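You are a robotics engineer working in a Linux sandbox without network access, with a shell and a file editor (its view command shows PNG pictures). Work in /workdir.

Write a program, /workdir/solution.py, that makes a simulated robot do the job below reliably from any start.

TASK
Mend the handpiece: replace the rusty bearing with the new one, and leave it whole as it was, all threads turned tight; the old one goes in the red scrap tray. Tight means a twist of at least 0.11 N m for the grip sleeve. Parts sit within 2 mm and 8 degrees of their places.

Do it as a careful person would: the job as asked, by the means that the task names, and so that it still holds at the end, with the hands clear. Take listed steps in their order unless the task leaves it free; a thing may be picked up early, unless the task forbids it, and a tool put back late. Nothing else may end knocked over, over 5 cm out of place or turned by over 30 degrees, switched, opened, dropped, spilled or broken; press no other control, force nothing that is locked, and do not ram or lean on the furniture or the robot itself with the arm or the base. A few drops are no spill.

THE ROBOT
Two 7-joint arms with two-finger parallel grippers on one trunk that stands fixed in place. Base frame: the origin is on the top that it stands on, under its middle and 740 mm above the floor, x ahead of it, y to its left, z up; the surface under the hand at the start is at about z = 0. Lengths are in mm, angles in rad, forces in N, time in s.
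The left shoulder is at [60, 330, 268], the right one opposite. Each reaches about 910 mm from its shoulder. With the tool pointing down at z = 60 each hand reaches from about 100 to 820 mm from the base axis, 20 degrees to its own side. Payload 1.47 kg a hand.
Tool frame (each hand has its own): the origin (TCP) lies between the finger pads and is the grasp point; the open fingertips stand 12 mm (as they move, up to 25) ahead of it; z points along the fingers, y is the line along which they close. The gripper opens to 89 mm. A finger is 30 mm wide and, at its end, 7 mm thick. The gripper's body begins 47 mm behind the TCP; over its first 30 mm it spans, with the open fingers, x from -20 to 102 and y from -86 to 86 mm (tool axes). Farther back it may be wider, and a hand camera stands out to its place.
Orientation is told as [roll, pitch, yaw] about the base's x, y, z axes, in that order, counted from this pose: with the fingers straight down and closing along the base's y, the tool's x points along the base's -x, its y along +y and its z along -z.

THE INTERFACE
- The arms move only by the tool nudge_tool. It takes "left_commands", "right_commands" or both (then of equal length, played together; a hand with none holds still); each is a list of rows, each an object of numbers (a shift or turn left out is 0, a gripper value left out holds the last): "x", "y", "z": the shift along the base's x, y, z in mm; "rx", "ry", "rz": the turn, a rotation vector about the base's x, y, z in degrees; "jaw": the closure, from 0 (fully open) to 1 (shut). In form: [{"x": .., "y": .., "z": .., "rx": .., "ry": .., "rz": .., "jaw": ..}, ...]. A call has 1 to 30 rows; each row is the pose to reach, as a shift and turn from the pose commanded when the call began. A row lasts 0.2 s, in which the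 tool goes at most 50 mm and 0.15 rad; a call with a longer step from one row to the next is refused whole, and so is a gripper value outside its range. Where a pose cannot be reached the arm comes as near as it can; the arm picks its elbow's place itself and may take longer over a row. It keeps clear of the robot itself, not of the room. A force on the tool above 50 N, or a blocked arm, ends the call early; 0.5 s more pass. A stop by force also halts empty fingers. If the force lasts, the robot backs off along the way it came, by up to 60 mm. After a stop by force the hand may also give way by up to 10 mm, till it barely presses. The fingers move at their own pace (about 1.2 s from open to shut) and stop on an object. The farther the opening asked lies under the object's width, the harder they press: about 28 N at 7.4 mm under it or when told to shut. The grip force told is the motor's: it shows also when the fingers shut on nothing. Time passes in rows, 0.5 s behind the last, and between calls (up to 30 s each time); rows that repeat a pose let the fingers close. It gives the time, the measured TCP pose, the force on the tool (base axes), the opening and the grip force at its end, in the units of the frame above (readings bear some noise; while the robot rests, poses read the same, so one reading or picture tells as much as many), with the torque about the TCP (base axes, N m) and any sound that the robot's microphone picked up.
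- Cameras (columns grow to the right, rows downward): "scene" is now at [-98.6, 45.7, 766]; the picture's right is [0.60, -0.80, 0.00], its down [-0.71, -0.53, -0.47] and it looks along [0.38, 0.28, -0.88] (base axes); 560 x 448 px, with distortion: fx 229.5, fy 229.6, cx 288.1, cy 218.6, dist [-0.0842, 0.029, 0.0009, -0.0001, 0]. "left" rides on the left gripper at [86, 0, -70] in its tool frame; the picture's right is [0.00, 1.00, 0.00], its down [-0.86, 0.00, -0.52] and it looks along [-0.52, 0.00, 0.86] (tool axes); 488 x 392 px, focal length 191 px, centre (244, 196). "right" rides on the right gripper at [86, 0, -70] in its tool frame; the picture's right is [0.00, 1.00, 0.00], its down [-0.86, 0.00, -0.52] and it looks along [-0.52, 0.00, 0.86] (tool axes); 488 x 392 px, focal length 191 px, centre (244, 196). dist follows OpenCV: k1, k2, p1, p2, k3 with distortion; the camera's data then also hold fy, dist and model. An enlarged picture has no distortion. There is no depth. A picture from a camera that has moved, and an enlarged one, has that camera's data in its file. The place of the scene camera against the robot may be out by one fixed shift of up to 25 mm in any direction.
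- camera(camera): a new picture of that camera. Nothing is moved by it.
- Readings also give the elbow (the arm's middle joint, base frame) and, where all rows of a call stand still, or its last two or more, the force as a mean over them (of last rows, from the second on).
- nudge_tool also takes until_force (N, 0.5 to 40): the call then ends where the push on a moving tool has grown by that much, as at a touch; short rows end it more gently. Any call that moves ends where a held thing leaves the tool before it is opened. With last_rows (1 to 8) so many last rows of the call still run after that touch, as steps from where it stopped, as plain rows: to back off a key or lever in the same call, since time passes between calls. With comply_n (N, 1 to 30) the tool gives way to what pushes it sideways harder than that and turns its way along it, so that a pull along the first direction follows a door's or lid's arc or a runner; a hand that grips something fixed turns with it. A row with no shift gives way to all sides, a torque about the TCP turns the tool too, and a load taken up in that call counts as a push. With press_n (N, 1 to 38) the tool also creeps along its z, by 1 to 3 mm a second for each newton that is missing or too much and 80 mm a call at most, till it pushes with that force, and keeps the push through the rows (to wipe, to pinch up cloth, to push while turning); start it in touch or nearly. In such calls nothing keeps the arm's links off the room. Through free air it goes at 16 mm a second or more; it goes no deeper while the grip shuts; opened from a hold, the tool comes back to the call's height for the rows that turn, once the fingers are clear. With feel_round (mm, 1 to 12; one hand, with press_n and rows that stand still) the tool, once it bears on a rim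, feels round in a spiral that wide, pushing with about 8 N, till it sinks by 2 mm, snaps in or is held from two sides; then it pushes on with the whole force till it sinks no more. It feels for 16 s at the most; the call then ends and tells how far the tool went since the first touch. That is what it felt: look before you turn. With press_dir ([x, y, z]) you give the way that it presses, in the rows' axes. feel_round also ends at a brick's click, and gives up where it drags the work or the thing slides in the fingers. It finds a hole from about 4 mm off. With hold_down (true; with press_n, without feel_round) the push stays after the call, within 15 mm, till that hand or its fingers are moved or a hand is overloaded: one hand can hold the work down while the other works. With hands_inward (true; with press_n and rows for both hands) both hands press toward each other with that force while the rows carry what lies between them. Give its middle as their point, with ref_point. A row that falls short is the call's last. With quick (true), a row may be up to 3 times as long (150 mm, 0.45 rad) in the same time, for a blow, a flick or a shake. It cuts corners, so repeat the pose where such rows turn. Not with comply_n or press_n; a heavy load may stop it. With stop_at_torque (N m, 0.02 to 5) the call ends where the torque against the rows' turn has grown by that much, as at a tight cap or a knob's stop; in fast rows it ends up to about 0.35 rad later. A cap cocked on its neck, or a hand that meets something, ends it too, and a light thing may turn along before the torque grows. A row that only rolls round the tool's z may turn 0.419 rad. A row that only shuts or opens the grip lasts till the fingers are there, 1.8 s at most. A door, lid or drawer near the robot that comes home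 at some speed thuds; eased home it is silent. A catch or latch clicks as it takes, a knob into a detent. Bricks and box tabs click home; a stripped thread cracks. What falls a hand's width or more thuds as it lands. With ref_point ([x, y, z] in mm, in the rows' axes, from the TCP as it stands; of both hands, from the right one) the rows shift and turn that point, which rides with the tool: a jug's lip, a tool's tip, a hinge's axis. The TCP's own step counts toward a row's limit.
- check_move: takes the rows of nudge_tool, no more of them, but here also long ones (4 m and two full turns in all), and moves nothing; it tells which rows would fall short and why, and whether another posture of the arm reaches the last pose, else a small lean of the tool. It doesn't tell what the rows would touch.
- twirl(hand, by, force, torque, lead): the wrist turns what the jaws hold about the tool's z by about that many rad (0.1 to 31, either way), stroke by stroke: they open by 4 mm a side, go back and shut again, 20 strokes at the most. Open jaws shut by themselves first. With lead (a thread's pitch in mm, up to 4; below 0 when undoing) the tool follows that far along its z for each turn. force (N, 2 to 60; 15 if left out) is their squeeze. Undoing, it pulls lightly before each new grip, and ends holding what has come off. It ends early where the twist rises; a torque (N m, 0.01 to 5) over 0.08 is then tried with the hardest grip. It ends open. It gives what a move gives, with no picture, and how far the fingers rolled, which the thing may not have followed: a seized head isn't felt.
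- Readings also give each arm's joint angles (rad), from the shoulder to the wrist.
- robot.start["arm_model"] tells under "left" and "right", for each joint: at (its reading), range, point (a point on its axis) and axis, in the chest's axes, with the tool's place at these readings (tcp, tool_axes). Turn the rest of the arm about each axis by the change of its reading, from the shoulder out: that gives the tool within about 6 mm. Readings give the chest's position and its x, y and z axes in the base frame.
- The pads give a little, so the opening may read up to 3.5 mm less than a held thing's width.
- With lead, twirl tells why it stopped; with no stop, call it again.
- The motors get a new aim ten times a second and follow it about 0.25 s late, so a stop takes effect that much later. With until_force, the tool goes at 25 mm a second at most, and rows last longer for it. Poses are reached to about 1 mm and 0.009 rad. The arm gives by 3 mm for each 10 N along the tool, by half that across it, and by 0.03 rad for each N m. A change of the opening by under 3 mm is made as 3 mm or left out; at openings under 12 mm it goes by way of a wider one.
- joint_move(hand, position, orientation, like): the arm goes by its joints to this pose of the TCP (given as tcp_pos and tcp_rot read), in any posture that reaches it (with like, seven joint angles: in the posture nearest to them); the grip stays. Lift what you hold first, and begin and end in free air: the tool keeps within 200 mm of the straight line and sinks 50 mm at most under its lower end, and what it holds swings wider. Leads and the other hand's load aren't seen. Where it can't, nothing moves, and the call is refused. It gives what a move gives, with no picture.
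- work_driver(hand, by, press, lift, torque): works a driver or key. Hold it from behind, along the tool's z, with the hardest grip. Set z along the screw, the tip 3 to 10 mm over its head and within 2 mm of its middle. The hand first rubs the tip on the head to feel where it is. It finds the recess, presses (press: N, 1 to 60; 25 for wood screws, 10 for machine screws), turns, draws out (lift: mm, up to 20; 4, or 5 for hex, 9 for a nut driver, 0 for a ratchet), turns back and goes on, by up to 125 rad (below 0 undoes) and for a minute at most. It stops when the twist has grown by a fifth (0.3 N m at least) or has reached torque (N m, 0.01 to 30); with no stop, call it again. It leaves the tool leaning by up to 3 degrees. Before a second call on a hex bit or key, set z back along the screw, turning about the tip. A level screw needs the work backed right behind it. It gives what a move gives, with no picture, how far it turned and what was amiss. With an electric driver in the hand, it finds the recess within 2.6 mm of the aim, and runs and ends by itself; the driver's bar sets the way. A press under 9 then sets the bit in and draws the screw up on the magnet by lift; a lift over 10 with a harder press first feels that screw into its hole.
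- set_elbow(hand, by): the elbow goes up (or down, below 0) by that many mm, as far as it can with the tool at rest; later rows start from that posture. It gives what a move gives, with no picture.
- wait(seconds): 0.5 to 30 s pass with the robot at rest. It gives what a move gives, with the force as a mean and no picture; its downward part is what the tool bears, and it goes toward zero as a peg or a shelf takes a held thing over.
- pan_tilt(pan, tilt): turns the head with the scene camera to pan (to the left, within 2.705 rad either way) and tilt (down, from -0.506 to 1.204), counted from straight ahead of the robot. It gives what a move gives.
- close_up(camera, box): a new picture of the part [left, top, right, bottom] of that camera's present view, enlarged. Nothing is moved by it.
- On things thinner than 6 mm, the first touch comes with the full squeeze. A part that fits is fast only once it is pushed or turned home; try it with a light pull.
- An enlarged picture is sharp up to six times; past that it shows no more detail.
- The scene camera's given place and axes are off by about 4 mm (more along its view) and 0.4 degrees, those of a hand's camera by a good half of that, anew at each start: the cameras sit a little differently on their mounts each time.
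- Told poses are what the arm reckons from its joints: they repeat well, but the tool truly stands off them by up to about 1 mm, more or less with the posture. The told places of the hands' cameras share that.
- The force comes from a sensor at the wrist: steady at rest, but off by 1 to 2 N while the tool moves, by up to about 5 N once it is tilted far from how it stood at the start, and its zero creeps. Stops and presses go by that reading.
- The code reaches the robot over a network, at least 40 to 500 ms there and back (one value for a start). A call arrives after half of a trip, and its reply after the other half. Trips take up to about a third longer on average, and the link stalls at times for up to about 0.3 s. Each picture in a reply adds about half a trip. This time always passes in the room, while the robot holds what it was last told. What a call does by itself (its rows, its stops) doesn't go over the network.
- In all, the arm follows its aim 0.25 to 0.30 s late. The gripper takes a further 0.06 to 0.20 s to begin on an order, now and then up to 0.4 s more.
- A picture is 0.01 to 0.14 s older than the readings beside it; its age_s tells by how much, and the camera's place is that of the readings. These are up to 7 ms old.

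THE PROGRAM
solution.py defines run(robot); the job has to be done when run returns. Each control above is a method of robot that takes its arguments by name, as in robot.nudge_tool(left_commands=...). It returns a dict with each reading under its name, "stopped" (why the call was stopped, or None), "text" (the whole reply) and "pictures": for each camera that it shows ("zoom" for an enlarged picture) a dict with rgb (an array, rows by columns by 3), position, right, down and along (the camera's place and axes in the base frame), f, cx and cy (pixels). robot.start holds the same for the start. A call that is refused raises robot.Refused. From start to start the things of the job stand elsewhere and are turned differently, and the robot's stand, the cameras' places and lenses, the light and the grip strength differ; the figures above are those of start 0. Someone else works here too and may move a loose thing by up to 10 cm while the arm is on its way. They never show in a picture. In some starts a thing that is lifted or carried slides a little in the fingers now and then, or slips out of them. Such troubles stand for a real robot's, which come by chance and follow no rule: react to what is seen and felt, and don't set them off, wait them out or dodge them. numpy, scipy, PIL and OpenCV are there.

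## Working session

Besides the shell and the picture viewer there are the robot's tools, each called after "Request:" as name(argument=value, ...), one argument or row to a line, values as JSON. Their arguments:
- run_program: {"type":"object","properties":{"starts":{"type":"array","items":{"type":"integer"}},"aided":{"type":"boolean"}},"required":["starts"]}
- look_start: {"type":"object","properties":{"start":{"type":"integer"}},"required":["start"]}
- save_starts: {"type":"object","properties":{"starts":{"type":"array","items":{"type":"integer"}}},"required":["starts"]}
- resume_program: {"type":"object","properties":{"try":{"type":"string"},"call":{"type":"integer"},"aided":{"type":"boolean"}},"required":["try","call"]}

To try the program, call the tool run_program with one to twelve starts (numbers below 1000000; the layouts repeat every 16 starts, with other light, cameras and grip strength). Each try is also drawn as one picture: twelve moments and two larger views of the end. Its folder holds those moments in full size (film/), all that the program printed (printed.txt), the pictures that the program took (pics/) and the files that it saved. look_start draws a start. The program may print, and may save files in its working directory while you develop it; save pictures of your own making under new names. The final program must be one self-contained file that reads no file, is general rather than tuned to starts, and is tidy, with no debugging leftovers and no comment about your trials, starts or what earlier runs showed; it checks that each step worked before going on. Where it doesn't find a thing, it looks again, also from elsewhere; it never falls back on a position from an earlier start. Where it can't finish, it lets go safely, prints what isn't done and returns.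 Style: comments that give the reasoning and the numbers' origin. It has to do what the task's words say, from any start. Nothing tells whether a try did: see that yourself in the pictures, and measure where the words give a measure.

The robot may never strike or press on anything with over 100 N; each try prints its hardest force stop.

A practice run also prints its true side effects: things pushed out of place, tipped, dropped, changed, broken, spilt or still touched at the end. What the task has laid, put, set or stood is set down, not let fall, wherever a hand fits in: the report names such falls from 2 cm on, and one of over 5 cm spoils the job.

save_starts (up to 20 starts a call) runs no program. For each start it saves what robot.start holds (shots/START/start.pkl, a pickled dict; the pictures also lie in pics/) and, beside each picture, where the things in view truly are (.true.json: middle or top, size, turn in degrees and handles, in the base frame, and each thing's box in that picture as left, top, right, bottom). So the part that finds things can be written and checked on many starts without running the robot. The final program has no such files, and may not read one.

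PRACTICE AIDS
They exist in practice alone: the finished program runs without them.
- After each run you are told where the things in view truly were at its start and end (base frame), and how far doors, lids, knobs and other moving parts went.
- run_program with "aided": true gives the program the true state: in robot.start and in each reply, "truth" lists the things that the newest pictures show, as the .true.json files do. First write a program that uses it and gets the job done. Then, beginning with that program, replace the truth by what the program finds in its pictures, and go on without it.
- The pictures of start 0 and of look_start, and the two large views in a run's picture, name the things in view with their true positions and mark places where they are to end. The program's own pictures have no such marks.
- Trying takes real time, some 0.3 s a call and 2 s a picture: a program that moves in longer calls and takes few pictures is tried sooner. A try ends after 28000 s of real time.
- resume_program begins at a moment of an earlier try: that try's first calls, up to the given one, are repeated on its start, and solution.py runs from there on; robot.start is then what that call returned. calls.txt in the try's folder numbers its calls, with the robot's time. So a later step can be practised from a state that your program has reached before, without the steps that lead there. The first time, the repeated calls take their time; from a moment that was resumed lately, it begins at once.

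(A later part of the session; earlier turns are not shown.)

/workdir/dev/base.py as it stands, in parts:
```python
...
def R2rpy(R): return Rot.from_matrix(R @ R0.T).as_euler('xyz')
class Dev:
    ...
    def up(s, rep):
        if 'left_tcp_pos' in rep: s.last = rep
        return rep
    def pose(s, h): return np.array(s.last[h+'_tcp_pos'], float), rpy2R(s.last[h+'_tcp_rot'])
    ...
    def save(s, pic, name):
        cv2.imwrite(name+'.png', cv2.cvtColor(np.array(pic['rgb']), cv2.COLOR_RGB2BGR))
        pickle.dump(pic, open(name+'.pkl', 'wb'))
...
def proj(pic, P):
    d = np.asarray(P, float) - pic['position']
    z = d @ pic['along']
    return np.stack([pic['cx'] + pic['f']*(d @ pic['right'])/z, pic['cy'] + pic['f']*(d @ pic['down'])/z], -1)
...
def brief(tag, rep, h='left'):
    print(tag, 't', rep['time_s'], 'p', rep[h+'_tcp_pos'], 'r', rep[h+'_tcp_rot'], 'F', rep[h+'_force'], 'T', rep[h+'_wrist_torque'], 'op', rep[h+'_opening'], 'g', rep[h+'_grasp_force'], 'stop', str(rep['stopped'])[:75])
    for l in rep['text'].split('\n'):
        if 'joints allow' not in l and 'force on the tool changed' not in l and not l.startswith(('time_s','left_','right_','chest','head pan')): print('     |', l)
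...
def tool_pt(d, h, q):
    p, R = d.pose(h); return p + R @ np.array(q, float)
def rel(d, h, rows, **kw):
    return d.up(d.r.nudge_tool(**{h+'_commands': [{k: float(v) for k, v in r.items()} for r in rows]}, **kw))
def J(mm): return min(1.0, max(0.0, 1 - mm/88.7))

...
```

View /workdir/pics/m.png

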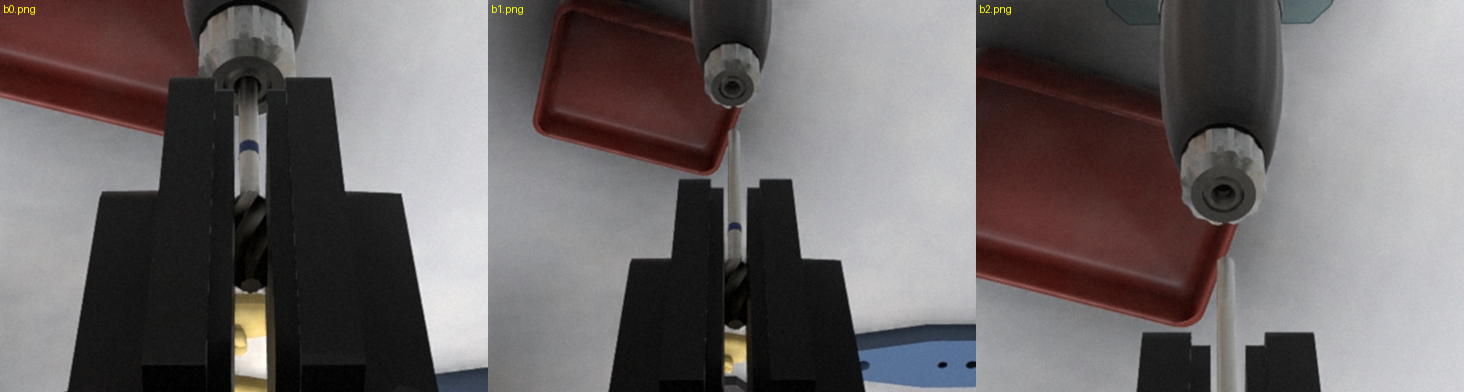

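```bash
cd /workdir; cat dev/base.py > solution.py; cat >> solution.py <<'EOF'
def run(robot):
    d = Dev(robot); h='right'
    rel(d,h,[{'z':30}])
    p0,R = d.pose(h); q0=np.array(d.last['right_joint angles'])
    def show(tag, cmd):
        p,R1 = d.pose(h)
        print(tag, np.round(cmd,2), (p-p0-cmd).round(1), (1000*Rot.from_matrix(R1@R.T).as_rotvec()).round(0), ((np.array(d.last['right_joint angles'])-q0)*1000).round(0))
    c=np.zeros(3)
    for i in range(6):
        rel(d,h,[{'x':0.3}]); c[0]+=0.3; show('x',c)
    for i in range(6):
        rel(d,h,[{'y':0.3}]); c[1]+=0.3; show('y',c)
    for i in range(3):
        rel(d,h,[{'y':0}]*5); show('still',c)
    rng=np.random.default_rng(0)
    for i in range(8):
        m=rng.normal(size=3)*8
        rel(d,h,[dict(zip('xyz',m))]); show('away',c+m)
        rel(d,h,[dict(zip('xyz',-m))]); show('   back',c)
        rows=[]
        for k in range(12):
            a=1.0*0.75**k*(-1)**k
            rows.append(dict(x=1.5*a,y=1.5*a,z=1.5*a,rx=0.6*a,ry=0.6*a,rz=0.6*a))
        rel(d,h,rows+[{'x':0}]); show('      dither',c)
EOF
```

```text
(no output)
```

Request:
resume_program(
  try="runs/007_start0",
  call=65,
  aided=true,
)

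```text
start 0: the program ran to its end; ended at 123 s after 40 calls; force stops 0; side effects: hp bur is still touched; picture: runs/008_start0/film.png
truly, at the start (base frame, mm): new bearing middle [158.0, 237.0, 21.0], turned -82.0 degrees; trimming bur middle [265.0, 172.0, 169.0], turned -90.0 degrees; grip sleeve middle [265.0, 172.0, 118.0], turned -90.0 degrees; dust cap middle [265.0, 172.0, 156.0], turned -90.0 degrees; scrap top [225.0, 88.0, 4.0], turned -18.0 degrees; red scrap tray middle [225.0, 88.0, 10.0], turned -18.0 degrees; yellow lower cast middle [249.0, -57.0, 17.0], turned -90.0 degrees; handpiece leaflet middle [584.0, 172.0, 133.0], turned -90.0 degrees
truly, at the end (base frame, mm): new bearing middle [158.0, 237.0, 21.0], turned -82.0 degrees; trimming bur middle [267.0, 174.0, 236.0], turned -90.0 degrees; grip sleeve middle [265.0, 172.0, 118.0], turned -90.0 degrees; dust cap middle [265.0, 172.0, 156.0], turned -90.0 degrees; scrap top [225.0, 88.0, 4.0], turned -18.0 degrees; red scrap tray middle [225.0, 88.0, 10.0], turned -18.0 degrees; parts board middle [177.0, 218.0, 13.0], turned -82.0 degrees; yellow lower cast middle [249.0, -57.0, 17.0], turned -90.0 degrees; handpiece leaflet middle [584.0, 172.0, 133.0], turned -90.0 degrees; upper articulator frame middle [403.0, -100.0, 10.0], turned -90.0 degrees; black mounting plate middle [250.0, -152.0, 7.0], turned -90.0 degrees
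0. 0. 0.] [  0.  11.  -2. -12.  -3.   1.   0.]
still [1.8 1.8 0. ] [ 0.7 -0.  -0.3] [0. 0. 0.] [  0.  11.  -2. -12.  -3.   1.   0.]
still [1.8 1.8 0. ] [ 0.7 -0.  -0.3] [0. 0. 0.] [  0.  11.  -2. -12.  -3.   1.   0.]
still [1.8 1.8 0. ] [ 0.7 -0.  -0.3] [0. 0. 0.] [  0.  11.  -2. -12.  -3.   1.   0.]
away [2.81 0.74 5.12] [ 0.1  0.2 -0.2] [0. 0. 0.] [ -2.   7.   0. -21.  -2.  15.  -3.]
   back [1.8 1.8 0. ] [0.4 0.6 0.2] [0. 0. 0.] [  0.  11.   0. -15.  -3.   3.   0.]
      dither [1.8 1.8 0. ] [ 0.9  0.5 -0.3] [ 2.  2. -3.] [ -3.  11.   2. -14.  -2.   1.   0.]
away [ 2.64 -2.49  2.89] [-0.   0.4 -0.7] [ 2.  2. -3.] [-7. -3.  0. -1.  4.  5. -5.]
   back [1.8 1.8 0. ] [ 0.2 -0.  -0.7] [ 2.  2. -3.] [-3.  9.  2. -8. -2.  0.  2.]
      dither [1.8 1.8 0. ] [ 0.7  0.3 -0.2] [-0. -0. -3.] [ -3.  11.   4. -12.  -3.   1.   4.]
away [12.23  9.38 -5.63] [ 0.4  0.2 -0.5] [-0. -0. -3.] [ -7.  51.  -2. -50. -12.   0.  -3.]
   back [1.8 1.8 0. ] [ 0.5  0.6 -0.3] [ 2. -0. -4.] [ -5.  11.   5. -12.  -3.   0.   5.]
      dither [1.8 1.8 0. ] [ 0.7  0.5 -0.7] [-2.  0. -4.] [ -5.  13.   7. -14.  -5.   1.   5.]
away [-8.32 -3.19  0.33] [ 0.3  0.2 -0.5] [-2.  0. -4.] [ -2. -19.  12.  27.   0.  -6.  16.]
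   back [1.8 1.8 0. ] [ 0.8  0.5 -0.1] [ 0.  0. -4.] [ -7.  13.   9. -14.  -5.   3.   5.]
      dither [1.8 1.8 0. ] [ 0.8  0.4 -0.6] [ 0. -0. -2.] [ -9.  11.   9. -12.  -5.   1.   2.]
away [-16.8    0.05  -9.97] [ 0.3  0.2 -0. ] [ 0. -0. -2.] [  5. -17.  23.  53.  -2. -35.  32.]
   back [1.8 1.8 0. ] [ 0.2  0.1 -0.8] [0. 0. 0.] [-12.  11.  14. -12.  -5.   1.   2.]
      dither [1.8 1.8 0. ] [ 0.6  0.2 -0.7] [-2. -2. -2.] [-12.  13.  14. -14.  -9.   3.   5.]
away [-4.06 -2.55 -2.53] [ 0.6  0.3 -0.7] [-2. -2. -2.] [-12. -10.  18.  23.  -3. -13.   9.]
   back [1.8 1.8 0. ] [ 0.5  0.4 -0.8] [-2.  0. -2.] [ 65.   9. -73. -14.  14.   3. -10.]
      dither [1.8 1.8 0. ] [ 0.5  0.4 -0.6] [-2. -2. -2.] [ 63.   9. -70. -14.  12.   3.  -9.]
away [ 5.09 10.14 -1.03] [ 0.2  0.5 -0.2] [-2. -2. -2.] [ 66.  42. -70. -56.   5.  14.  -3.]
   back [1.8 1.8 0. ] [ 0.4  0.5 -0.4] [-2. -2. -2.] [ 61.   9. -68. -14.  11.   1.  -7.]
      dither [1.8 1.8 0. ] [ 0.5  0.2 -0.2] [-3. -2. -2.] [ 60.   9. -68. -14.  11.   3.  -7.]
away [12.73 -3.52  2.81] [-0.   0.4 -0.5] [-2. -2. -2.] [ 44.   6. -73. -17.  12.  10. -30.]
   back [1.8 1.8 0. ] [ 0.7 -0.  -0.5] [-3. -2. -3.] [ 58.   9. -64. -14.   9.   5.  -7.]
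      dither [1.8 1.8 0. ] [ 0.8  0.1 -0.3] [-1.  0.  0.] [ 54.   9. -63. -14.  11.   3. -10.]
```

```bash
cd /workdir/runs/008_start0; head -13 printed.txt; tail -8 calls.txt
```

```text
x [0.3 0.  0. ] [ 0.1  0.1 -0.3] [0. 0. 0.] [ 0.  2.  0. -1.  0.  0.  0.]
x [0.6 0.  0. ] [-0.2  0.1 -0.2] [0. 0. 0.] [ 0.  2.  0. -1.  0.  0.  0.]
x [0.9 0.  0. ] [ 0.4  0.8 -0.2] [0. 0. 0.] [ 0.  6. -2. -5. -2.  0.  0.]
x [1.2 0.  0. ] [-0.   0.7 -0.4] [0. 0. 0.] [ 0.  6. -2. -5. -2.  0.  0.]
x [1.5 0.  0. ] [ 0.4  0.  -0.4] [0. 0. 0.] [-2.  2. -2. -1.  0.  0. -2.]
x [1.8 0.  0. ] [ 0.   0.2 -0.3] [0. 0. 0.] [-2.  2. -2. -1.  0.  0. -2.]
y [1.8 0.3 0. ] [ 0.9  0.2 -0.3] [0. 0. 0.] [-2.  6. -2. -7. -2.  0. -2.]
y [1.8 0.6 0. ] [ 0.4  0.6 -0.3] [ 0. -0. -2.] [ 0.  7. -2. -8. -2.  1.  0.]
y [1.8 0.9 0. ] [ 0.4  0.3 -0.4] [0. 0. 0.] [ 0.  7. -2. -8. -2.  1.  0.]
y [1.8 1.2 0. ] [ 0.4  0.1 -0.4] [0. 0. 0.] [ 0.  7. -2. -8. -2.  1.  0.]
y [1.8 1.5 0. ] [ 0.4 -0.3 -0.4] [0. 0. 0.] [ 0.  7. -2. -8. -2.  1.  0.]
y [1.8 1.8 0. ] [ 0.4  0.2 -0.3] [0. 0. 0.] [  0.  11.  -2. -12.  -3.   1.   0.]
still [1.8 1.8 0. ] [ 0.7 -0.  -0.3] [0. 0. 0.] [  0.  11.  -2. -12.  -3.   1.   0.]
98 110.0 s nudge_tool
99 113.2 s nudge_tool
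100 114.0 s nudge_tool
101 114.8 s nudge_tool
102 118.0 s nudge_tool
103 118.8 s nudge_tool
104 119.6 s nudge_tool
105 122.8 s nudge_tool
```

```bash
cd /workdir; cat > dev/ortho.py <<'EOF'
import sys,pickle,numpy as np,cv2
sys.path.insert(0,'/workdir/dev')
from base import *
def plane_view(pic, O, U, V, hu, hv, s, grid=10, gain=1.0):
    """resample pic on plane O+u U+v V (v up), s px per mm, with grid ticks"""
    O,U,V=map(lambda a:np.array(a,float),(O,U,V))
    u=np.arange(-hu*s,hu*s)/s; v=-np.arange(-hv*s,hv*s)/s
    P=O+u[None,:,None]*U+v[:,None,None]*V
    q=proj(pic,P).astype(np.float32)-0.5
    im=cv2.remap(np.array(pic['rgb']),q[...,0],q[...,1],cv2.INTER_CUBIC)
    im=np.clip(im.astype(float)*gain,0,255).astype(np.uint8)[...,::-1].copy()
    if grid:
        ov=im.copy()
        for g in np.arange(-hu//grid*grid,hu+1,grid):
            x=int((g+hu)*s); cv2.line(ov,(x,0),(x,im.shape[0]),(0,255,255),1); cv2.putText(im,'%g'%g,(x+2,12),0,0.4,(0,255,255))
        for g in np.arange(-hv//grid*grid,hv+1,grid):
            y=int((hv-g)*s); cv2.line(ov,(0,y),(im.shape[1],y),(0,255,255),1); cv2.putText(im,'%g'%g,(2,y-2),0,0.4,(0,255,255))
        im=cv2.addWeighted(im,0.75,ov,0.25,0)
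    return im
def L(f): return pickle.load(open(f,'rb'))
def side(pic, P, hu, hv, s, **k):
    a=np.array(P,float)-pic['position']; U=np.cross(a,[0,0,1.]); U/=np.linalg.norm(U)
    return plane_view(pic,P,U,[0,0,1],hu,hv,s,**k)
def hcat(ims):
    H=max(i.shape[0] for i in ims)
    return np.hstack([np.pad(i,((0,H-i.shape[0]),(0,4),(0,0))) for i in ims])
EOF
cat > /tmp/a.py <<'EOF'
from ortho import *
p=L('runs/003_start0/a3.pkl'); a=np.radians(-82); U=[np.cos(a),np.sin(a),0]; V=[-np.sin(a),np.cos(a),0]
ims=[plane_view(p,[177,218,z],U,V,46,42,7,gain=1.5) for z in (8,24.5)]
p=L('runs/004_start0/a4.pkl')
ims.append(side(p,[177+22*U[0]-16*V[0],218+22*U[1]-16*V[1],15],20,20,14,grid=5))
cv2.imwrite('pics/m.png',hcat(ims))
EOF
PYTHONPATH=dev python3 /tmp/a.py
```

```text
Traceback (most recent call last):
  File "/tmp/a.py", line 1, in <module>
    from ortho import *
  File "/workdir/dev/ortho.py", line 1, in <module>
    import sys,pickle,numpy as np,cv2
ModuleNotFoundError: No module named 'cv2'
```

View /workdir/pics/m.png

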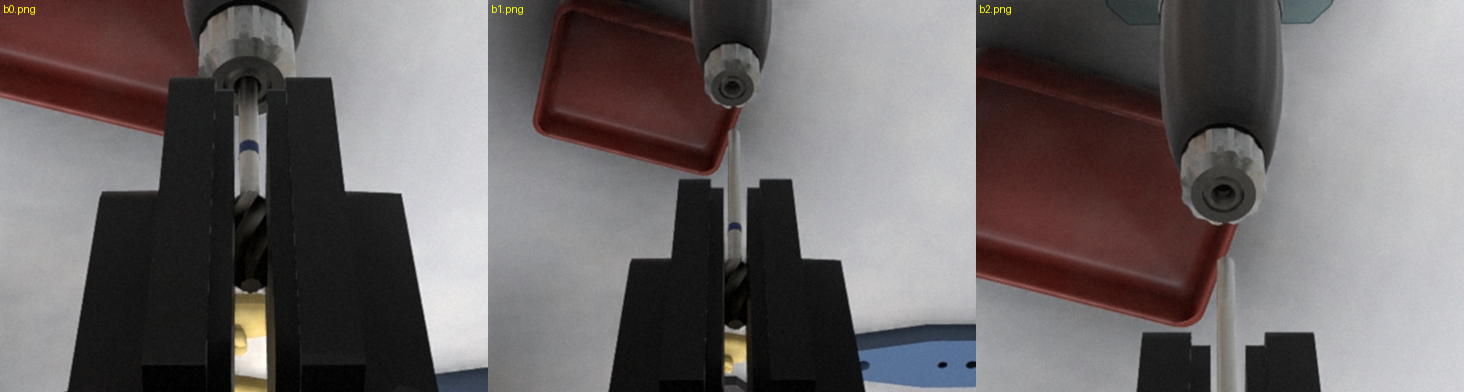

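```bash
cd /workdir; cat > py <<'EOF'
#!/bin/sh
cd /workdir; PYTHONPATH=$PYTHONPATH:/workdir/dev:/workdir exec python3 "$@"
EOF
chmod +x py; ./py /tmp/a.py
```

```text
(no output)
```

View /workdir/pics/m.png

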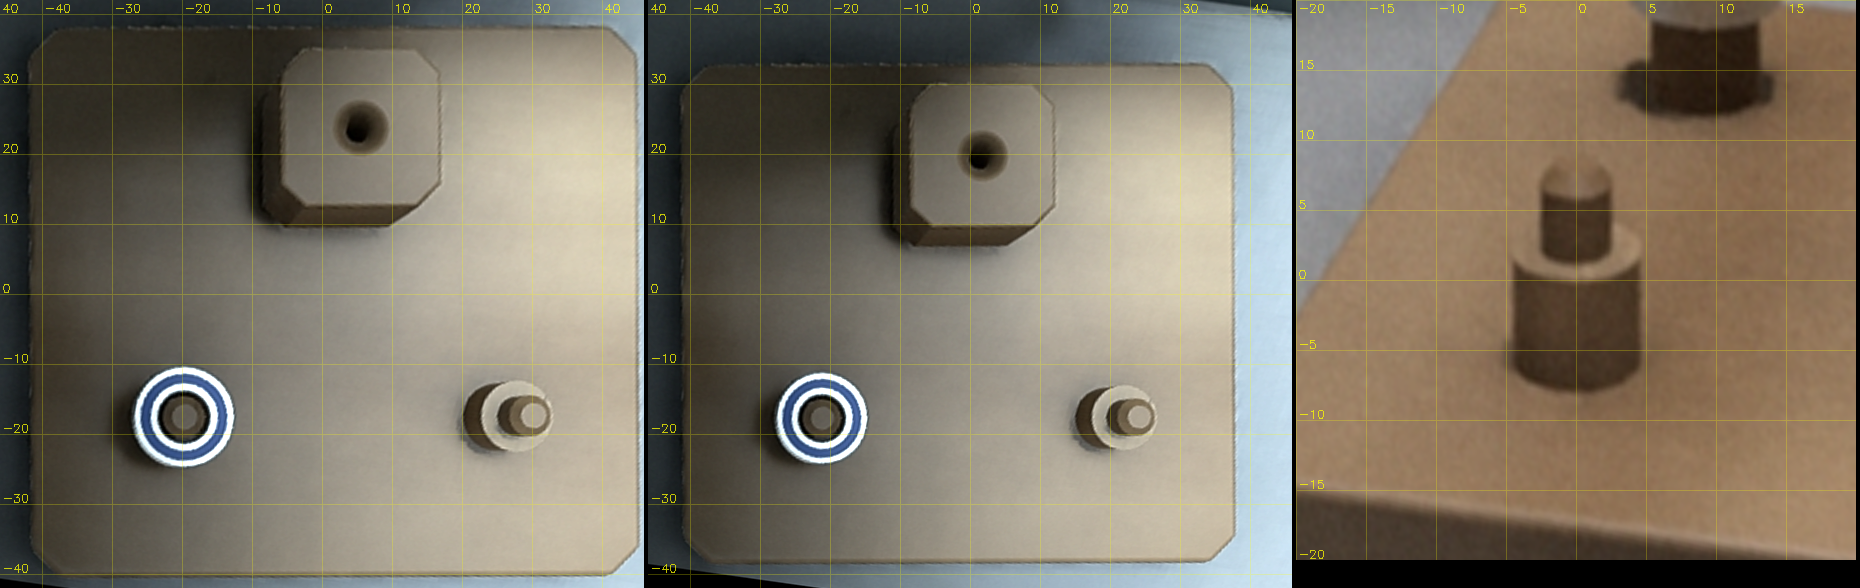

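```bash
cd /workdir; cat dev/base.py > solution.py; cat >> solution.py <<'EOF'
def run(robot):
    d = Dev(robot); h='right'
    d.up(robot.joint_move(hand='left', position=[40,750,500], orientation=[0,0,1.57], like=[-1.6,0.1,0,1.9,0,1.8,1.5]))
    d.up(robot.pan_tilt(pan=-0.1,tilt=0.75))
    P=np.array([330,100,400.])
    a=np.array([330,0,400.])-np.array([-80,0,780.]); a/=np.linalg.norm(a)
    z=np.array([0,1.,0]); 
    for k,x in enumerate([a, np.cross(z,a)]):
        R=np.stack([x,np.cross(z,x),z],1)
        brief('m',d.up(robot.joint_move(hand=h, position=list(P), orientation=list(R2rpy(R)))),h)
        for w in (20,44):
            rel(d,h,[{'jaw':J(w)}])
            pic=robot.camera(camera='scene')['pictures']['scene']
            c=proj(pic,tool_pt(d,h,[20,0,-100]))
            p=robot.close_up(camera='scene',box=[c[0]-80,c[1]-64,c[0]+80,c[1]+64])['pictures']['zoom']
            p['pose']=d.pose(h); d.save(p,'h%d_%d'%(k,w))
EOF
```

```text
(no output)
```

Request:
run_program(
  starts=[2],
)

```text
start 2: the program ran to its end; ended at 24 s after 16 calls; force stops 0; side effects: none; picture: runs/009_start2/film.png
truly, at the start (base frame, mm): new bearing middle [291.0, 329.0, 21.0], turned -75.0 degrees; trimming bur middle [265.0, 172.0, 169.0], turned -90.0 degrees; grip sleeve middle [265.0, 172.0, 118.0], turned -90.0 degrees; dust cap middle [265.0, 172.0, 156.0], turned -90.0 degrees; scrap top [350.0, 180.0, 4.0], turned -91.0 degrees; handpiece leaflet middle [584.0, 172.0, 133.0], turned -90.0 degrees; upper articulator frame middle [403.0, -100.0, 10.0], turned -90.0 degrees; yellow lower cast middle [249.0, -57.0, 17.0], turned -90.0 degrees; red scrap tray middle [350.0, 180.0, 10.0], turned -91.0 degrees; parts board middle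 [312.0, 312.0, 13.0], turned -75.0 degrees
truly, at the end (base frame, mm): trimming bur middle [265.0, 172.0, 169.0], turned -90.0 degrees; grip sleeve middle [265.0, 172.0, 118.0], turned -90.0 degrees; dust cap middle [265.0, 172.0, 156.0], turned -90.0 degrees; scrap top [350.0, 180.0, 4.0], turned -91.0 degrees; red scrap tray middle [350.0, 180.0, 10.0], turned -91.0 degrees; handpiece leaflet middle [584.0, 172.0, 133.0], turned -90.0 degrees; yellow lower cast middle [249.0, -57.0, 17.0], turned -90.0 degrees; parts board middle [312.0, 312.0, 13.0], turned -75.0 degrees
m t 8.6 p [330.1, 100.2, 400.3] r [-1.571, -0.752, 3.138] F [-0.1, -0.1, 0.2] T [-0.04, 0.02, -0.09] op 88.8 g 0.0 stop None
m t 18.2 p [329.7, 100.2, 400.2] r [1.573, -0.822, -0.004] F [-0.1, 0.0, 0.4] T [-0.06, 0.02, -0.1] op 43.9 g 0.0 stop None
```

```bash
cd /workdir; cat > /tmp/a.py <<'EOF'
from ortho import *
ims=[]
for n,ax in (('h0_20',1),('h0_44',1),('h1_20',0)):
    p=L('runs/009_start2/%s.pkl'%n); P,R=p['pose']
    ims.append(plane_view(p,P-100*R[:,2],R[:,ax],-R[:,2],120,140,2.6,grid=20,gain=1.3))
cv2.imwrite('pics/m.png',hcat(ims))
EOF
./py /tmp/a.py
```

```text
(no output)
```

View /workdir/pics/m.png

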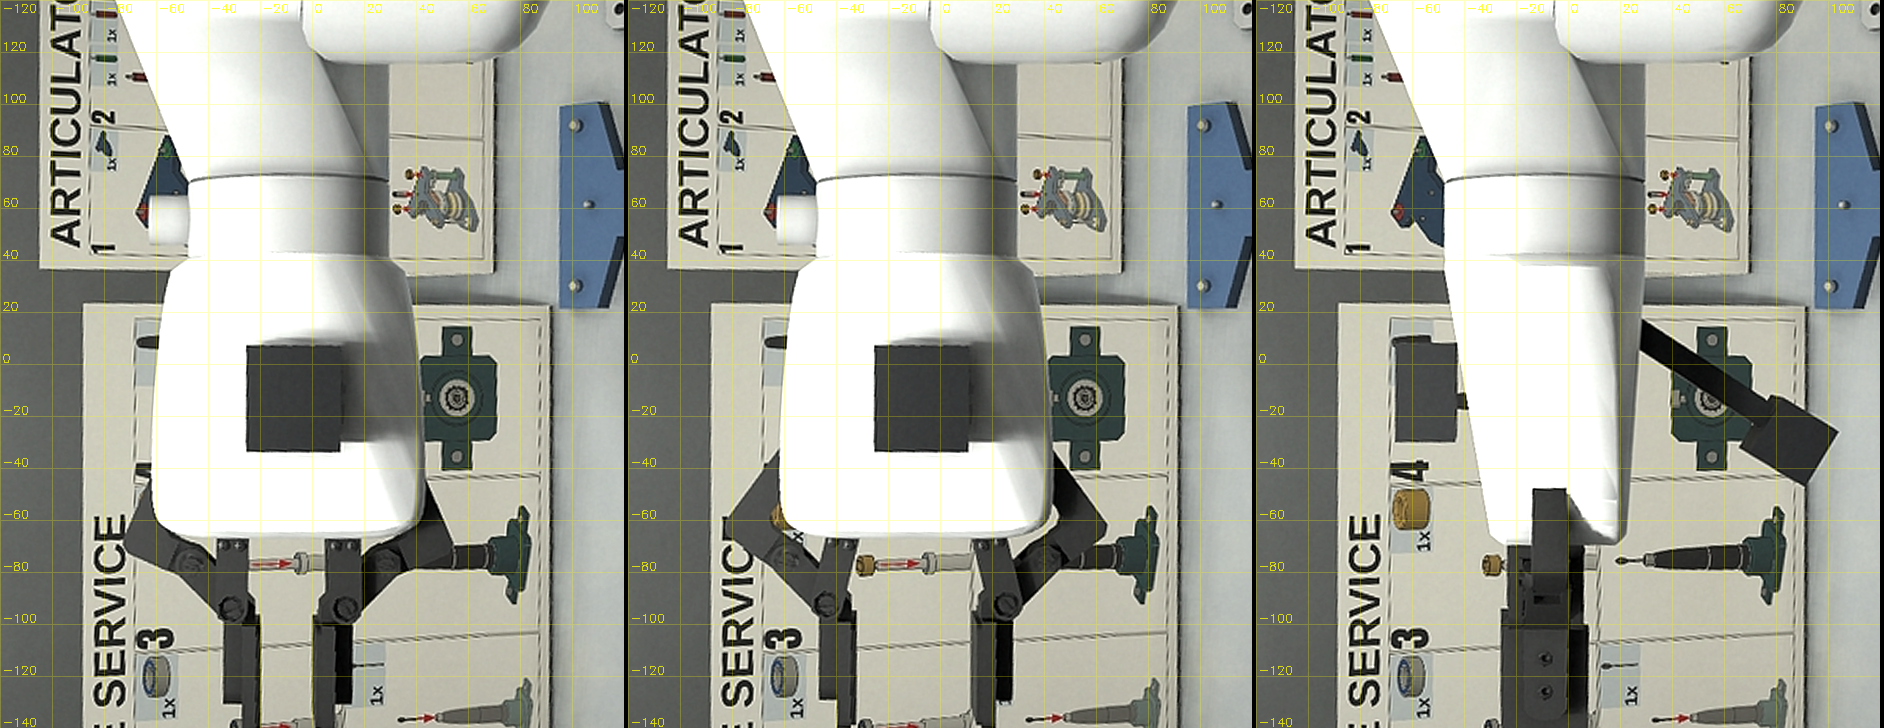

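```bash
cd /workdir; cat > dev/base2.py <<'EOF'
import math, time, pickle
import numpy as np, cv2
from scipy.spatial.transform import Rotation as Rot
R0 = np.diag([-1.0, 1.0, -1.0])
def rpy2R(rpy): return Rot.from_euler('xyz', rpy).as_matrix() @ R0
def R2rpy(R): return Rot.from_matrix(R @ R0.T).as_euler('xyz')
def down(deg): return rpy2R([0,0,math.radians(deg)])
def J(mm): return min(1.0, max(0.0, 1 - mm/88.7))
def rv(R): return Rot.from_matrix(R).as_rotvec()
def rm(v): return Rot.from_rotvec(v).as_matrix()
def proj(pic, P):
    d = np.asarray(P, float) - pic['position']
    z = d @ pic['along']
    return np.stack([pic['cx'] + pic['f']*(d @ pic['right'])/z, pic['cy'] + pic['f']*(d @ pic['down'])/z], -1)
class Hand:
    def __init__(s, robot, side):
        s.r, s.h = robot, side
        s.take(robot.start); s.lost()
    def take(s, rep):
        s.last = rep; h = s.h
        s.p = np.array(rep[h+'_tcp_pos'], float); s.R = rpy2R(rep[h+'_tcp_rot'])
        s.F = np.array(rep[h+'_force']); s.T = np.array(rep[h+'_wrist_torque']); s.w = rep[h+'_opening']; s.g = rep[h+'_grasp_force']
        return rep
    def lost(s):
        s.ap, s.aR, s.var, s.varR = s.p.copy(), s.R.copy(), np.full(3, 1.0), 1.0
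    def play(s, poses, jaw=None, free=True, **kw):
        rows = []
        for p, R in poses:
            row = dict(zip(('x','y','z','rx','ry','rz'), map(float, np.r_[p - s.ap, np.degrees(rv(R @ s.aR.T))])))
            if jaw is not None: row['jaw'] = J(jaw)
            rows.append(row)
        rep = s.take(s.r.nudge_tool(**{s.h+'_commands': rows}, **kw))
        p, R = poses[-1]
        if 'out of reach' in rep['text'] or any(k in kw for k in ('press_n','comply_n')): s.lost()
        elif rep['stopped']:
            d = p - s.ap; n = np.linalg.norm(d)
            if n > 1e-6 and np.linalg.norm(rv(R @ s.aR.T)) < 0.01:
                d /= n; s.ap = s.ap + d*((s.p - s.ap) @ d); s.var = s.var + d*d
            else: s.lost()
        else:
            s.var = s.var + 0.002 + 0.0005*np.linalg.norm(p - s.ap)
            s.ap, s.aR = np.array(p, float), R
            if free:
                k = s.var/(s.var+1); s.ap = s.ap + k*(s.p - s.ap); s.var = s.var*(1-k)
                k = s.varR/(s.varR+1); s.aR = rm(k*rv(s.R @ s.aR.T)) @ s.aR; s.varR = s.varR*(1-k)+0.005
        return rep
    def move(s, p=None, R=None, jaw=None, step=40, turn=0.14, hold=0, **kw):
        p = s.ap.copy() if p is None else np.array(p, float); R = s.aR if R is None else R
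        while True:
            d = p - s.ap; v = rv(R @ s.aR.T)
            n = max(1, math.ceil(np.linalg.norm(d)/step), math.ceil(np.linalg.norm(v)/turn)); m = min(n, 30-hold)
            poses = [(s.ap + d*i/n, rm(v*i/n) @ s.aR) for i in range(1, m+1)]
            rep = s.play(poses + poses[-1:]*hold, jaw, **kw)
            if m == n or rep['stopped'] or 'out of reach' in rep['text']: return rep
    def by(s, x=0, y=0, z=0, **kw): return s.move(s.ap + [x,y,z], **kw)
    def jaw(s, w): return s.play([(s.ap, s.aR)], w, free=False)
    def call(s, name, **kw):
        rep = s.take(getattr(s.r, name)(**kw))
        if name != 'wait': s.lost()
        return rep
    def show(s, tag):
        rep = s.last; h = s.h
        print(tag, 't', rep['time_s'], 'p', rep[h+'_tcp_pos'], 'r', rep[h+'_tcp_rot'], 'F', rep[h+'_force'], 'T', rep[h+'_wrist_torque'], 'op', rep[h+'_opening'], 'g', rep[h+'_grasp_force'], 'STOP' if rep['stopped'] else '')
        for l in rep['text'].split('\n'):
            if 'joints allow' not in l and 'force on the tool changed' not in l and not l.startswith(('time_s','left_','right_','chest','head pan')): print('     |', l)
    def zoom(s, P, half, name):
        h = s.h
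        cam = dict(position=s.p + s.R @ [86,0,-70], right=s.R[:,1], down=s.R @ [-0.856,0,-0.517], along=s.R @ [-0.517,0,0.856], f=191, cx=244, cy=196)
        c = proj(cam, P); hw = half*488/392
        x = min(max(c[0], hw), 488-hw); y = min(max(c[1], half), 392-half)
        rep = s.r.close_up(camera=h, box=[x-hw, y-half, x+hw, y+half])
        pic = rep['pictures']['zoom']; pic['pose'] = (s.p, s.R); pic['w'] = s.w
        cv2.imwrite(name+'.png', np.array(pic['rgb'])[..., ::-1]); pickle.dump(pic, open(name+'.pkl', 'wb'))
        return rep
    def tp(s, z): return s.p + s.R[:,2]*z
    def tr(s, *names):
        for t in s.r.camera(camera=s.h).get('truth', []):
            if any(n in t['name'] for n in names):
                print('     *', t['name'], t.get('centre', t.get('top')), t['size'], t['yaw'], t.get('tilt'), t.get('foot_top_z'))
EOF
cat dev/base2.py > solution.py; cat >> solution.py <<'EOF'
def run(robot):
    a = Hand(robot, 'right'); R = down(-90)
    a.move([265,172,270], R); a.move([196.8,220.8,270]); a.move([196.8,220.8,95]); a.show('over')
    a.zoom([196.8,220.8,30],33,'c0')
    a.move([196.8,220.8,70], step=1, until_force=2); a.show('in')
    a.move([196.8,220.8,62], step=1, until_force=2); a.show('in')
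    a.tr('bur','board')
    a.jaw(20); a.show('open'); a.by(z=40); a.zoom([196.8,220.8,40],40,'c1'); a.tr('bur','board')
    a.move([196.8,220.8,230]); a.move([265,172,230], jaw=24); a.move([265,172,176.5]); a.zoom([265,172,156],33,'c2')
    a.jaw(0); a.show('grip cap')
    a.by(z=3, step=0.5, until_force=6, free=False); a.show('pull')
    a.tr('cap','sleeve')
EOF
```

```text
(no output)
```

Request:
resume_program(
  try="runs/007_start0",
  call=65,
  aided=true,
)

```text
start 0: the program ran to its end; ended at 91 s after 18 calls; force stops 0; side effects: hp cap is still touched; picture: runs/010_start0/film.png
truly, at the start (base frame, mm): new bearing middle [158.0, 237.0, 21.0], turned -82.0 degrees; trimming bur middle [265.0, 172.0, 169.0], turned -90.0 degrees; grip sleeve middle [265.0, 172.0, 118.0], turned -90.0 degrees; dust cap middle [265.0, 172.0, 156.0], turned -90.0 degrees; scrap top [225.0, 88.0, 4.0], turned -18.0 degrees; red scrap tray middle [225.0, 88.0, 10.0], turned -18.0 degrees; yellow lower cast middle [249.0, -57.0, 17.0], turned -90.0 degrees; handpiece leaflet middle [584.0, 172.0, 133.0], turned -90.0 degrees
truly, at the end (base frame, mm): new bearing middle [158.0, 237.0, 21.0], turned -82.0 degrees; trimming bur middle [197.0, 220.0, 36.0], turned -89.0 degrees; grip sleeve middle [265.0, 172.0, 118.0], turned -90.0 degrees; dust cap middle [265.0, 172.0, 156.0], turned -90.0 degrees; scrap top [225.0, 88.0, 4.0], turned -18.0 degrees; red scrap tray middle [225.0, 88.0, 10.0], turned -18.0 degrees; parts board middle [177.0, 218.0, 13.0], turned -82.0 degrees; yellow lower cast middle [249.0, -57.0, 17.0], turned -90.0 degrees; handpiece leaflet middle [584.0, 172.0, 133.0], turned -90.0 degrees; upper articulator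 frame middle [403.0, -100.0, 10.0], turned -90.0 degrees; black mounting plate middle [250.0, -152.0, 7.0], turned -90.0 degrees
over t 73.0 p [197.3, 220.7, 95.1] r [-0.004, 0.002, -1.569] F [-0.4, -0.1, -0.3] T [0.03, -0.05, 0.0] op 4.9 g 25.9 
in t 78.9 p [197.1, 220.6, 70.6] r [-0.004, 0.0, -1.569] F [-0.2, -0.3, -0.1] T [0.05, -0.02, 0.0] op 4.9 g 26.0 
in t 80.0 p [197.3, 220.5, 70.0] r [-0.004, 0.0, -1.569] F [-0.2, 0.2, 0.2] T [-0.01, -0.03, -0.01] op 4.9 g 26.0 STOP
     * trimming bur [197.0, 220.0, 36.0] [6.0, 6.0, 52.0] -89.0 0 [10.0, 62.0]
     * parts board [177.0, 218.0, 13.0] [84.0, 76.0, 26.0] -82.0 0 [0.0, 26.0]
open t 81.3 p [197.3, 220.5, 69.9] r [-0.004, 0.0, -1.569] F [0.0, 0.1, -0.4] T [-0.01, 0.0, 0.0] op 20.0 g 0.0 
     * trimming bur [197.0, 220.0, 36.0] [6.0, 6.0, 52.0] -89.0 2 [10.0, 62.0]
     * parts board [177.0, 218.0, 13.0] [84.0, 76.0, 26.0] -82.0 0 [0.0, 26.0]
grip cap t 89.3 p [265.0, 172.5, 176.7] r [-0.002, 0.0, -1.569] F [2.1, 0.1, -0.3] T [0.0, -0.11, 0.0] op 12.4 g 28.5 
pull t 91.2 p [265.0, 172.5, 176.7] r [-0.004, 0.0, -1.569] F [1.0, 0.3, -0.4] T [-0.05, -0.04, -0.01] op 12.4 g 27.5 STOP
     * grip sleeve [265.0, 172.0, 118.0] [25.0, 24.0, 64.0] -90.0 0 [86.0, 150.0]
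     * dust cap [265.0, 172.0, 156.0] [13.0, 13.0, 10.0] -90.0 0 [151.0, 161.0]
```

```bash
cd /workdir; cat dev/base2.py > solution.py; cat >> solution.py <<'EOF'
def run(robot):
    a = Hand(robot, 'right')
    for i in range(4):
        a.move(R=rm([0,0,0.06])@a.aR, turn=0.03, hold=2, free=False); a.show('ccw')
    for i in range(3):
        a.move(R=rm([0,0,0.5])@a.aR, turn=0.1, hold=2, free=False); a.show('ccw')
    a.tr('cap','sleeve')
    a.by(z=3, step=0.5, until_force=4, free=False); a.show('pull')
    a.call('twirl', hand='right', by=-20, force=15, lead=-0.75); a.show('twirl')
    a.tr('cap','sleeve')
    a.zoom([265,172,156],33,'c2')
EOF
```

```text
(no output)
```

Request:
resume_program(
  try="runs/010_start0",
  call=83,
  aided=true,
)

```text
start 0: the program ran to its end; ended at 180 s after 12 calls; force stops 0; side effects: none; picture: runs/011_start0/film.png
truly, at the start (base frame, mm): new bearing middle [158.0, 237.0, 21.0], turned -82.0 degrees; trimming bur middle [265.0, 172.0, 169.0], turned -90.0 degrees; grip sleeve middle [265.0, 172.0, 118.0], turned -90.0 degrees; dust cap middle [265.0, 172.0, 156.0], turned -90.0 degrees; scrap top [225.0, 88.0, 4.0], turned -18.0 degrees; red scrap tray middle [225.0, 88.0, 10.0], turned -18.0 degrees; yellow lower cast middle [249.0, -57.0, 17.0], turned -90.0 degrees; handpiece leaflet middle [584.0, 172.0, 133.0], turned -90.0 degrees
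truly, at the end (base frame, mm): new bearing middle [158.0, 237.0, 21.0], turned -82.0 degrees; trimming bur middle [197.0, 220.0, 36.0], turned -89.0 degrees; grip sleeve middle [265.0, 172.0, 118.0], turned -90.0 degrees; dust cap middle [265.0, 172.0, 156.0], turned 137.0 degrees; scrap top [225.0, 88.0, 4.0], turned -18.0 degrees; red scrap tray middle [225.0, 88.0, 10.0], turned -18.0 degrees; parts board middle [177.0, 218.0, 13.0], turned -82.0 degrees; yellow lower cast middle [249.0, -57.0, 17.0], turned -90.0 degrees; handpiece leaflet middle [584.0, 172.0, 133.0], turned -90.0 degrees; upper articulator frame middle [403.0, -100.0, 10.0], turned -90.0 degrees; black mounting plate middle [250.0, -152.0, 7.0], turned -90.0 degrees
ccw t 92.7 p [265.2, 172.6, 176.3] r [-0.002, 0.002, -1.511] F [0.6, 0.4, 0.1] T [-0.07, 0.02, -0.01] op 12.4 g 27.7 
ccw t 94.1 p [265.1, 172.6, 176.3] r [-0.002, 0.002, -1.452] F [-0.2, 0.1, -0.2] T [-0.03, -0.03, -0.01] op 12.4 g 27.3 
ccw t 95.7 p [265.1, 172.6, 176.3] r [-0.002, 0.002, -1.393] F [0.1, -0.1, 0.1] T [0.0, 0.03, -0.01] op 12.4 g 27.6 
ccw t 97.1 p [265.1, 172.6, 176.3] r [-0.002, 0.001, -1.335] F [0.2, 0.3, -0.1] T [-0.05, 0.06, -0.01] op 12.4 g 28.0 
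ccw t 99.1 p [264.8, 172.5, 176.3] r [-0.003, 0.0, -0.829] F [0.4, -0.6, 0.0] T [0.04, 0.08, 0.0] op 12.8 g 27.7 
ccw t 101.3 p [264.5, 172.3, 176.5] r [-0.002, 0.0, -0.331] F [-0.2, 0.0, 0.2] T [-0.02, 0.0, 0.0] op 12.8 g 28.1 
ccw t 103.3 p [264.4, 172.0, 176.5] r [-0.002, 0.0, 0.17] F [0.0, 0.0, -0.3] T [-0.05, 0.01, 0.0] op 12.8 g 27.9 
     * grip sleeve [265.0, 172.0, 118.0] [25.0, 24.0, 64.0] -90.0 0 [86.0, 150.0]
     * dust cap [265.0, 172.0, 156.0] [13.0, 13.0, 10.0] 8.0 0 [151.0, 161.0]
pull t 105.0 p [264.4, 172.0, 176.5] r [-0.002, 0.0, 0.17] F [0.2, -0.5, -0.2] T [-0.06, -0.02, -0.01] op 12.8 g 27.5 STOP
twirl t 179.9 p [265.0, 171.1, 177.9] r [0.0, 0.0, 1.384] F [-0.2, 0.2, -0.1] T [-0.03, -0.03, 0.0] op 20.0 g 0.0 
     | fingers rolled: -16.93
     | strokes: 6
     * grip sleeve [265.0, 172.0, 118.0] [25.0, 24.0, 64.0] -90.0 0 [86.0, 150.0]
     * dust cap [265.0, 172.0, 156.0] [13.0, 13.0, 10.0] 137.0 0 [151.0, 161.0]
```

```bash
cd /workdir; cat dev/base2.py > solution.py; cat >> solution.py <<'EOF'
def run(robot):
    a = Hand(robot, 'right')
    for i in range(12):
        a.by(z=1, step=0.5, hold=2, free=False); a.show('pull')
    a.tr('cap','sleeve')
    a.by(z=15, step=3)
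    a.zoom([265,172,165],33,'c2')
    a.tr('cap','sleeve')
EOF
```

```text
(no output)
```

Request:
resume_program(
  try="runs/010_start0",
  call=83,
  aided=true,
)

```text
start 0: the program ran to its end; ended at 110 s after 16 calls; force stops 0; side effects: none; picture: runs/012_start0/film.png
truly, at the start (base frame, mm): new bearing middle [158.0, 237.0, 21.0], turned -82.0 degrees; trimming bur middle [265.0, 172.0, 169.0], turned -90.0 degrees; grip sleeve middle [265.0, 172.0, 118.0], turned -90.0 degrees; dust cap middle [265.0, 172.0, 156.0], turned -90.0 degrees; scrap top [225.0, 88.0, 4.0], turned -18.0 degrees; red scrap tray middle [225.0, 88.0, 10.0], turned -18.0 degrees; yellow lower cast middle [249.0, -57.0, 17.0], turned -90.0 degrees; handpiece leaflet middle [584.0, 172.0, 133.0], turned -90.0 degrees
truly, at the end (base frame, mm): new bearing middle [158.0, 237.0, 21.0], turned -82.0 degrees; trimming bur middle [197.0, 220.0, 36.0], turned -89.0 degrees; grip sleeve middle [265.0, 172.0, 118.0], turned -90.0 degrees; dust cap middle [265.0, 172.0, 156.0], turned -90.0 degrees; scrap top [225.0, 88.0, 4.0], turned -18.0 degrees; red scrap tray middle [225.0, 88.0, 10.0], turned -18.0 degrees; parts board middle [177.0, 218.0, 13.0], turned -82.0 degrees; yellow lower cast middle [249.0, -57.0, 17.0], turned -90.0 degrees; handpiece leaflet middle [584.0, 172.0, 133.0], turned -90.0 degrees; upper articulator frame middle [403.0, -100.0, 10.0], turned -90.0 degrees; black mounting plate middle [250.0, -152.0, 7.0], turned -90.0 degrees
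pull t 92.7 p [265.1, 172.9, 176.5] r [-0.002, 0.002, -1.569] F [2.0, 3.0, -0.1] T [0.03, -0.12, 0.01] op 12.4 g 27.7 
pull t 94.1 p [265.1, 172.9, 176.5] r [-0.002, 0.002, -1.569] F [2.6, 4.0, -2.0] T [0.07, -0.09, 0.0] op 12.4 g 27.6 
pull t 95.5 p [265.1, 172.9, 176.5] r [-0.002, 0.002, -1.569] F [2.8, 5.0, -3.7] T [0.07, -0.14, 0.01] op 12.4 g 27.8 
pull t 96.9 p [265.1, 172.9, 176.5] r [-0.002, 0.002, -1.569] F [3.4, 5.7, -5.4] T [0.13, -0.11, 0.0] op 12.4 g 27.5 
pull t 98.3 p [265.1, 172.9, 176.5] r [-0.002, 0.002, -1.569] F [3.7, 6.8, -7.0] T [0.13, -0.13, 0.0] op 12.4 g 28.1 
pull t 99.7 p [265.1, 172.9, 176.5] r [-0.004, 0.002, -1.569] F [4.2, 7.9, -8.8] T [0.13, -0.12, 0.0] op 12.4 g 27.9 
pull t 101.1 p [265.1, 172.9, 176.5] r [-0.004, 0.002, -1.569] F [4.4, 8.5, -10.1] T [0.19, -0.14, 0.0] op 12.4 g 27.5 
pull t 102.5 p [265.1, 172.9, 176.5] r [-0.004, 0.002, -1.569] F [4.8, 9.4, -11.8] T [0.23, -0.13, 0.02] op 12.4 g 27.8 
pull t 103.9 p [265.1, 172.8, 176.7] r [-0.004, 0.002, -1.569] F [4.9, 10.1, -13.4] T [0.2, -0.17, 0.0] op 12.4 g 27.8 
pull t 105.3 p [265.2, 172.6, 177.0] r [-0.005, 0.0, -1.569] F [3.9, 8.7, -14.1] T [0.22, -0.13, 0.0] op 12.4 g 28.0 
pull t 106.7 p [265.4, 172.4, 177.2] r [-0.005, -0.002, -1.569] F [4.4, 7.8, -13.8] T [0.17, -0.16, 0.0] op 12.4 g 27.7 
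pull t 108.1 p [265.3, 172.0, 178.0] r [-0.005, -0.003, -1.569] F [4.7, 8.3, -14.8] T [0.14, -0.14, -0.01] op 12.4 g 28.2 
     * grip sleeve [265.0, 172.0, 118.0] [25.0, 24.0, 64.0] -90.0 0 [86.0, 150.0]
     * dust cap [265.0, 172.0, 156.0] [13.0, 13.0, 10.0] -90.0 0 [151.0, 161.0]
     * grip sleeve [265.0, 172.0, 118.0] [25.0, 24.0, 64.0] -90.0 0 [86.0, 150.0]
     * dust cap [265.0, 172.0, 156.0] [13.0, 13.0, 10.0] -90.0 0 [151.0, 161.0]
```

```bash
cd /workdir; cat dev/base2.py > solution.py; cat >> solution.py <<'EOF'
def run(robot):
    a = Hand(robot, 'right')
    for i in range(16):
        f = a.F
        a.by(x=0.25*f[0], y=0.25*f[1], z=0.7, step=1, hold=2, free=False); a.show('pull')
        if a.p[2] > 180: break
    a.tr('cap','sleeve')
    a.by(z=15, step=3)
    a.zoom([265,172,165],33,'c2')
    a.tr('cap','sleeve')
EOF
```

```text
(no output)
```

Request:
resume_program(
  try="runs/010_start0",
  call=83,
  aided=true,
)

```text
start 0: the program ran to its end; ended at 107 s after 14 calls; force stops 0; side effects: hp cap is still touched; picture: runs/013_start0/film.png
truly, at the start (base frame, mm): new bearing middle [158.0, 237.0, 21.0], turned -82.0 degrees; trimming bur middle [265.0, 172.0, 169.0], turned -90.0 degrees; grip sleeve middle [265.0, 172.0, 118.0], turned -90.0 degrees; dust cap middle [265.0, 172.0, 156.0], turned -90.0 degrees; scrap top [225.0, 88.0, 4.0], turned -18.0 degrees; red scrap tray middle [225.0, 88.0, 10.0], turned -18.0 degrees; yellow lower cast middle [249.0, -57.0, 17.0], turned -90.0 degrees; handpiece leaflet middle [584.0, 172.0, 133.0], turned -90.0 degrees
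truly, at the end (base frame, mm): new bearing middle [158.0, 237.0, 21.0], turned -82.0 degrees; trimming bur middle [197.0, 220.0, 36.0], turned -89.0 degrees; grip sleeve middle [265.0, 172.0, 118.0], turned -90.0 degrees; dust cap middle [266.0, 172.0, 178.0], turned -90.0 degrees; scrap top [225.0, 88.0, 4.0], turned -18.0 degrees; red scrap tray middle [225.0, 88.0, 10.0], turned -18.0 degrees; parts board middle [177.0, 218.0, 13.0], turned -82.0 degrees; yellow lower cast middle [249.0, -57.0, 17.0], turned -90.0 degrees; handpiece leaflet middle [584.0, 172.0, 133.0], turned -90.0 degrees; upper articulator frame middle [403.0, -100.0, 10.0], turned -90.0 degrees; black mounting plate middle [250.0, -152.0, 7.0], turned -90.0 degrees
pull t 93.3 p [265.2, 172.9, 176.5] r [-0.004, 0.0, -1.569] F [0.2, 1.5, -2.7] T [0.0, -0.09, 0.0] op 12.4 g 27.7 
pull t 94.5 p [265.2, 172.9, 176.5] r [-0.004, 0.0, -1.569] F [0.0, 0.6, -3.5] T [0.03, -0.07, -0.01] op 12.4 g 27.8 
pull t 95.7 p [265.2, 172.9, 176.5] r [-0.004, 0.0, -1.569] F [0.3, 1.1, -6.4] T [0.04, -0.04, 0.0] op 12.4 g 28.2 
pull t 96.9 p [265.2, 172.9, 176.5] r [-0.004, 0.0, -1.569] F [0.4, 1.7, -9.4] T [0.03, -0.05, -0.01] op 12.4 g 27.9 
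pull t 98.1 p [265.2, 173.0, 176.5] r [-0.005, -0.003, -1.569] F [-0.1, -2.3, -10.3] T [-0.05, -0.02, 0.0] op 12.4 g 28.1 
pull t 99.3 p [265.2, 172.9, 176.5] r [-0.004, 0.0, -1.569] F [1.0, 1.7, -12.1] T [0.0, -0.03, 0.0] op 12.4 g 27.9 
pull t 100.5 p [265.2, 173.0, 176.5] r [-0.005, -0.002, -1.567] F [-0.8, 1.0, -13.0] T [0.01, 0.03, 0.0] op 12.4 g 27.9 
pull t 101.7 p [265.2, 173.0, 176.5] r [-0.005, -0.004, -1.569] F [0.4, -0.1, -14.1] T [0.01, 0.0, -0.01] op 12.4 g 27.2 
pull t 102.9 p [265.2, 173.0, 176.6] r [-0.005, -0.004, -1.569] F [1.3, -0.4, -14.2] T [-0.02, -0.01, -0.02] op 12.4 g 27.6 
pull t 104.1 p [266.3, 174.0, 186.6] r [-0.003, 0.003, -1.569] F [-0.2, 1.0, 2.4] T [-0.02, -0.03, 0.0] op 12.4 g 28.4 
     | heard: pop
     * grip sleeve [265.0, 172.0, 118.0] [25.0, 24.0, 64.0] -90.0 0 [86.0, 150.0]
     * dust cap [266.0, 173.0, 166.0] [13.0, 13.0, 10.0] -90.0 1 [161.0, 171.0]
     * grip sleeve [265.0, 172.0, 118.0] [25.0, 24.0, 64.0] -90.0 0 [86.0, 150.0]
     * dust cap [266.0, 172.0, 178.0] [13.0, 13.0, 10.0] -90.0 1 [173.0, 183.0]
```

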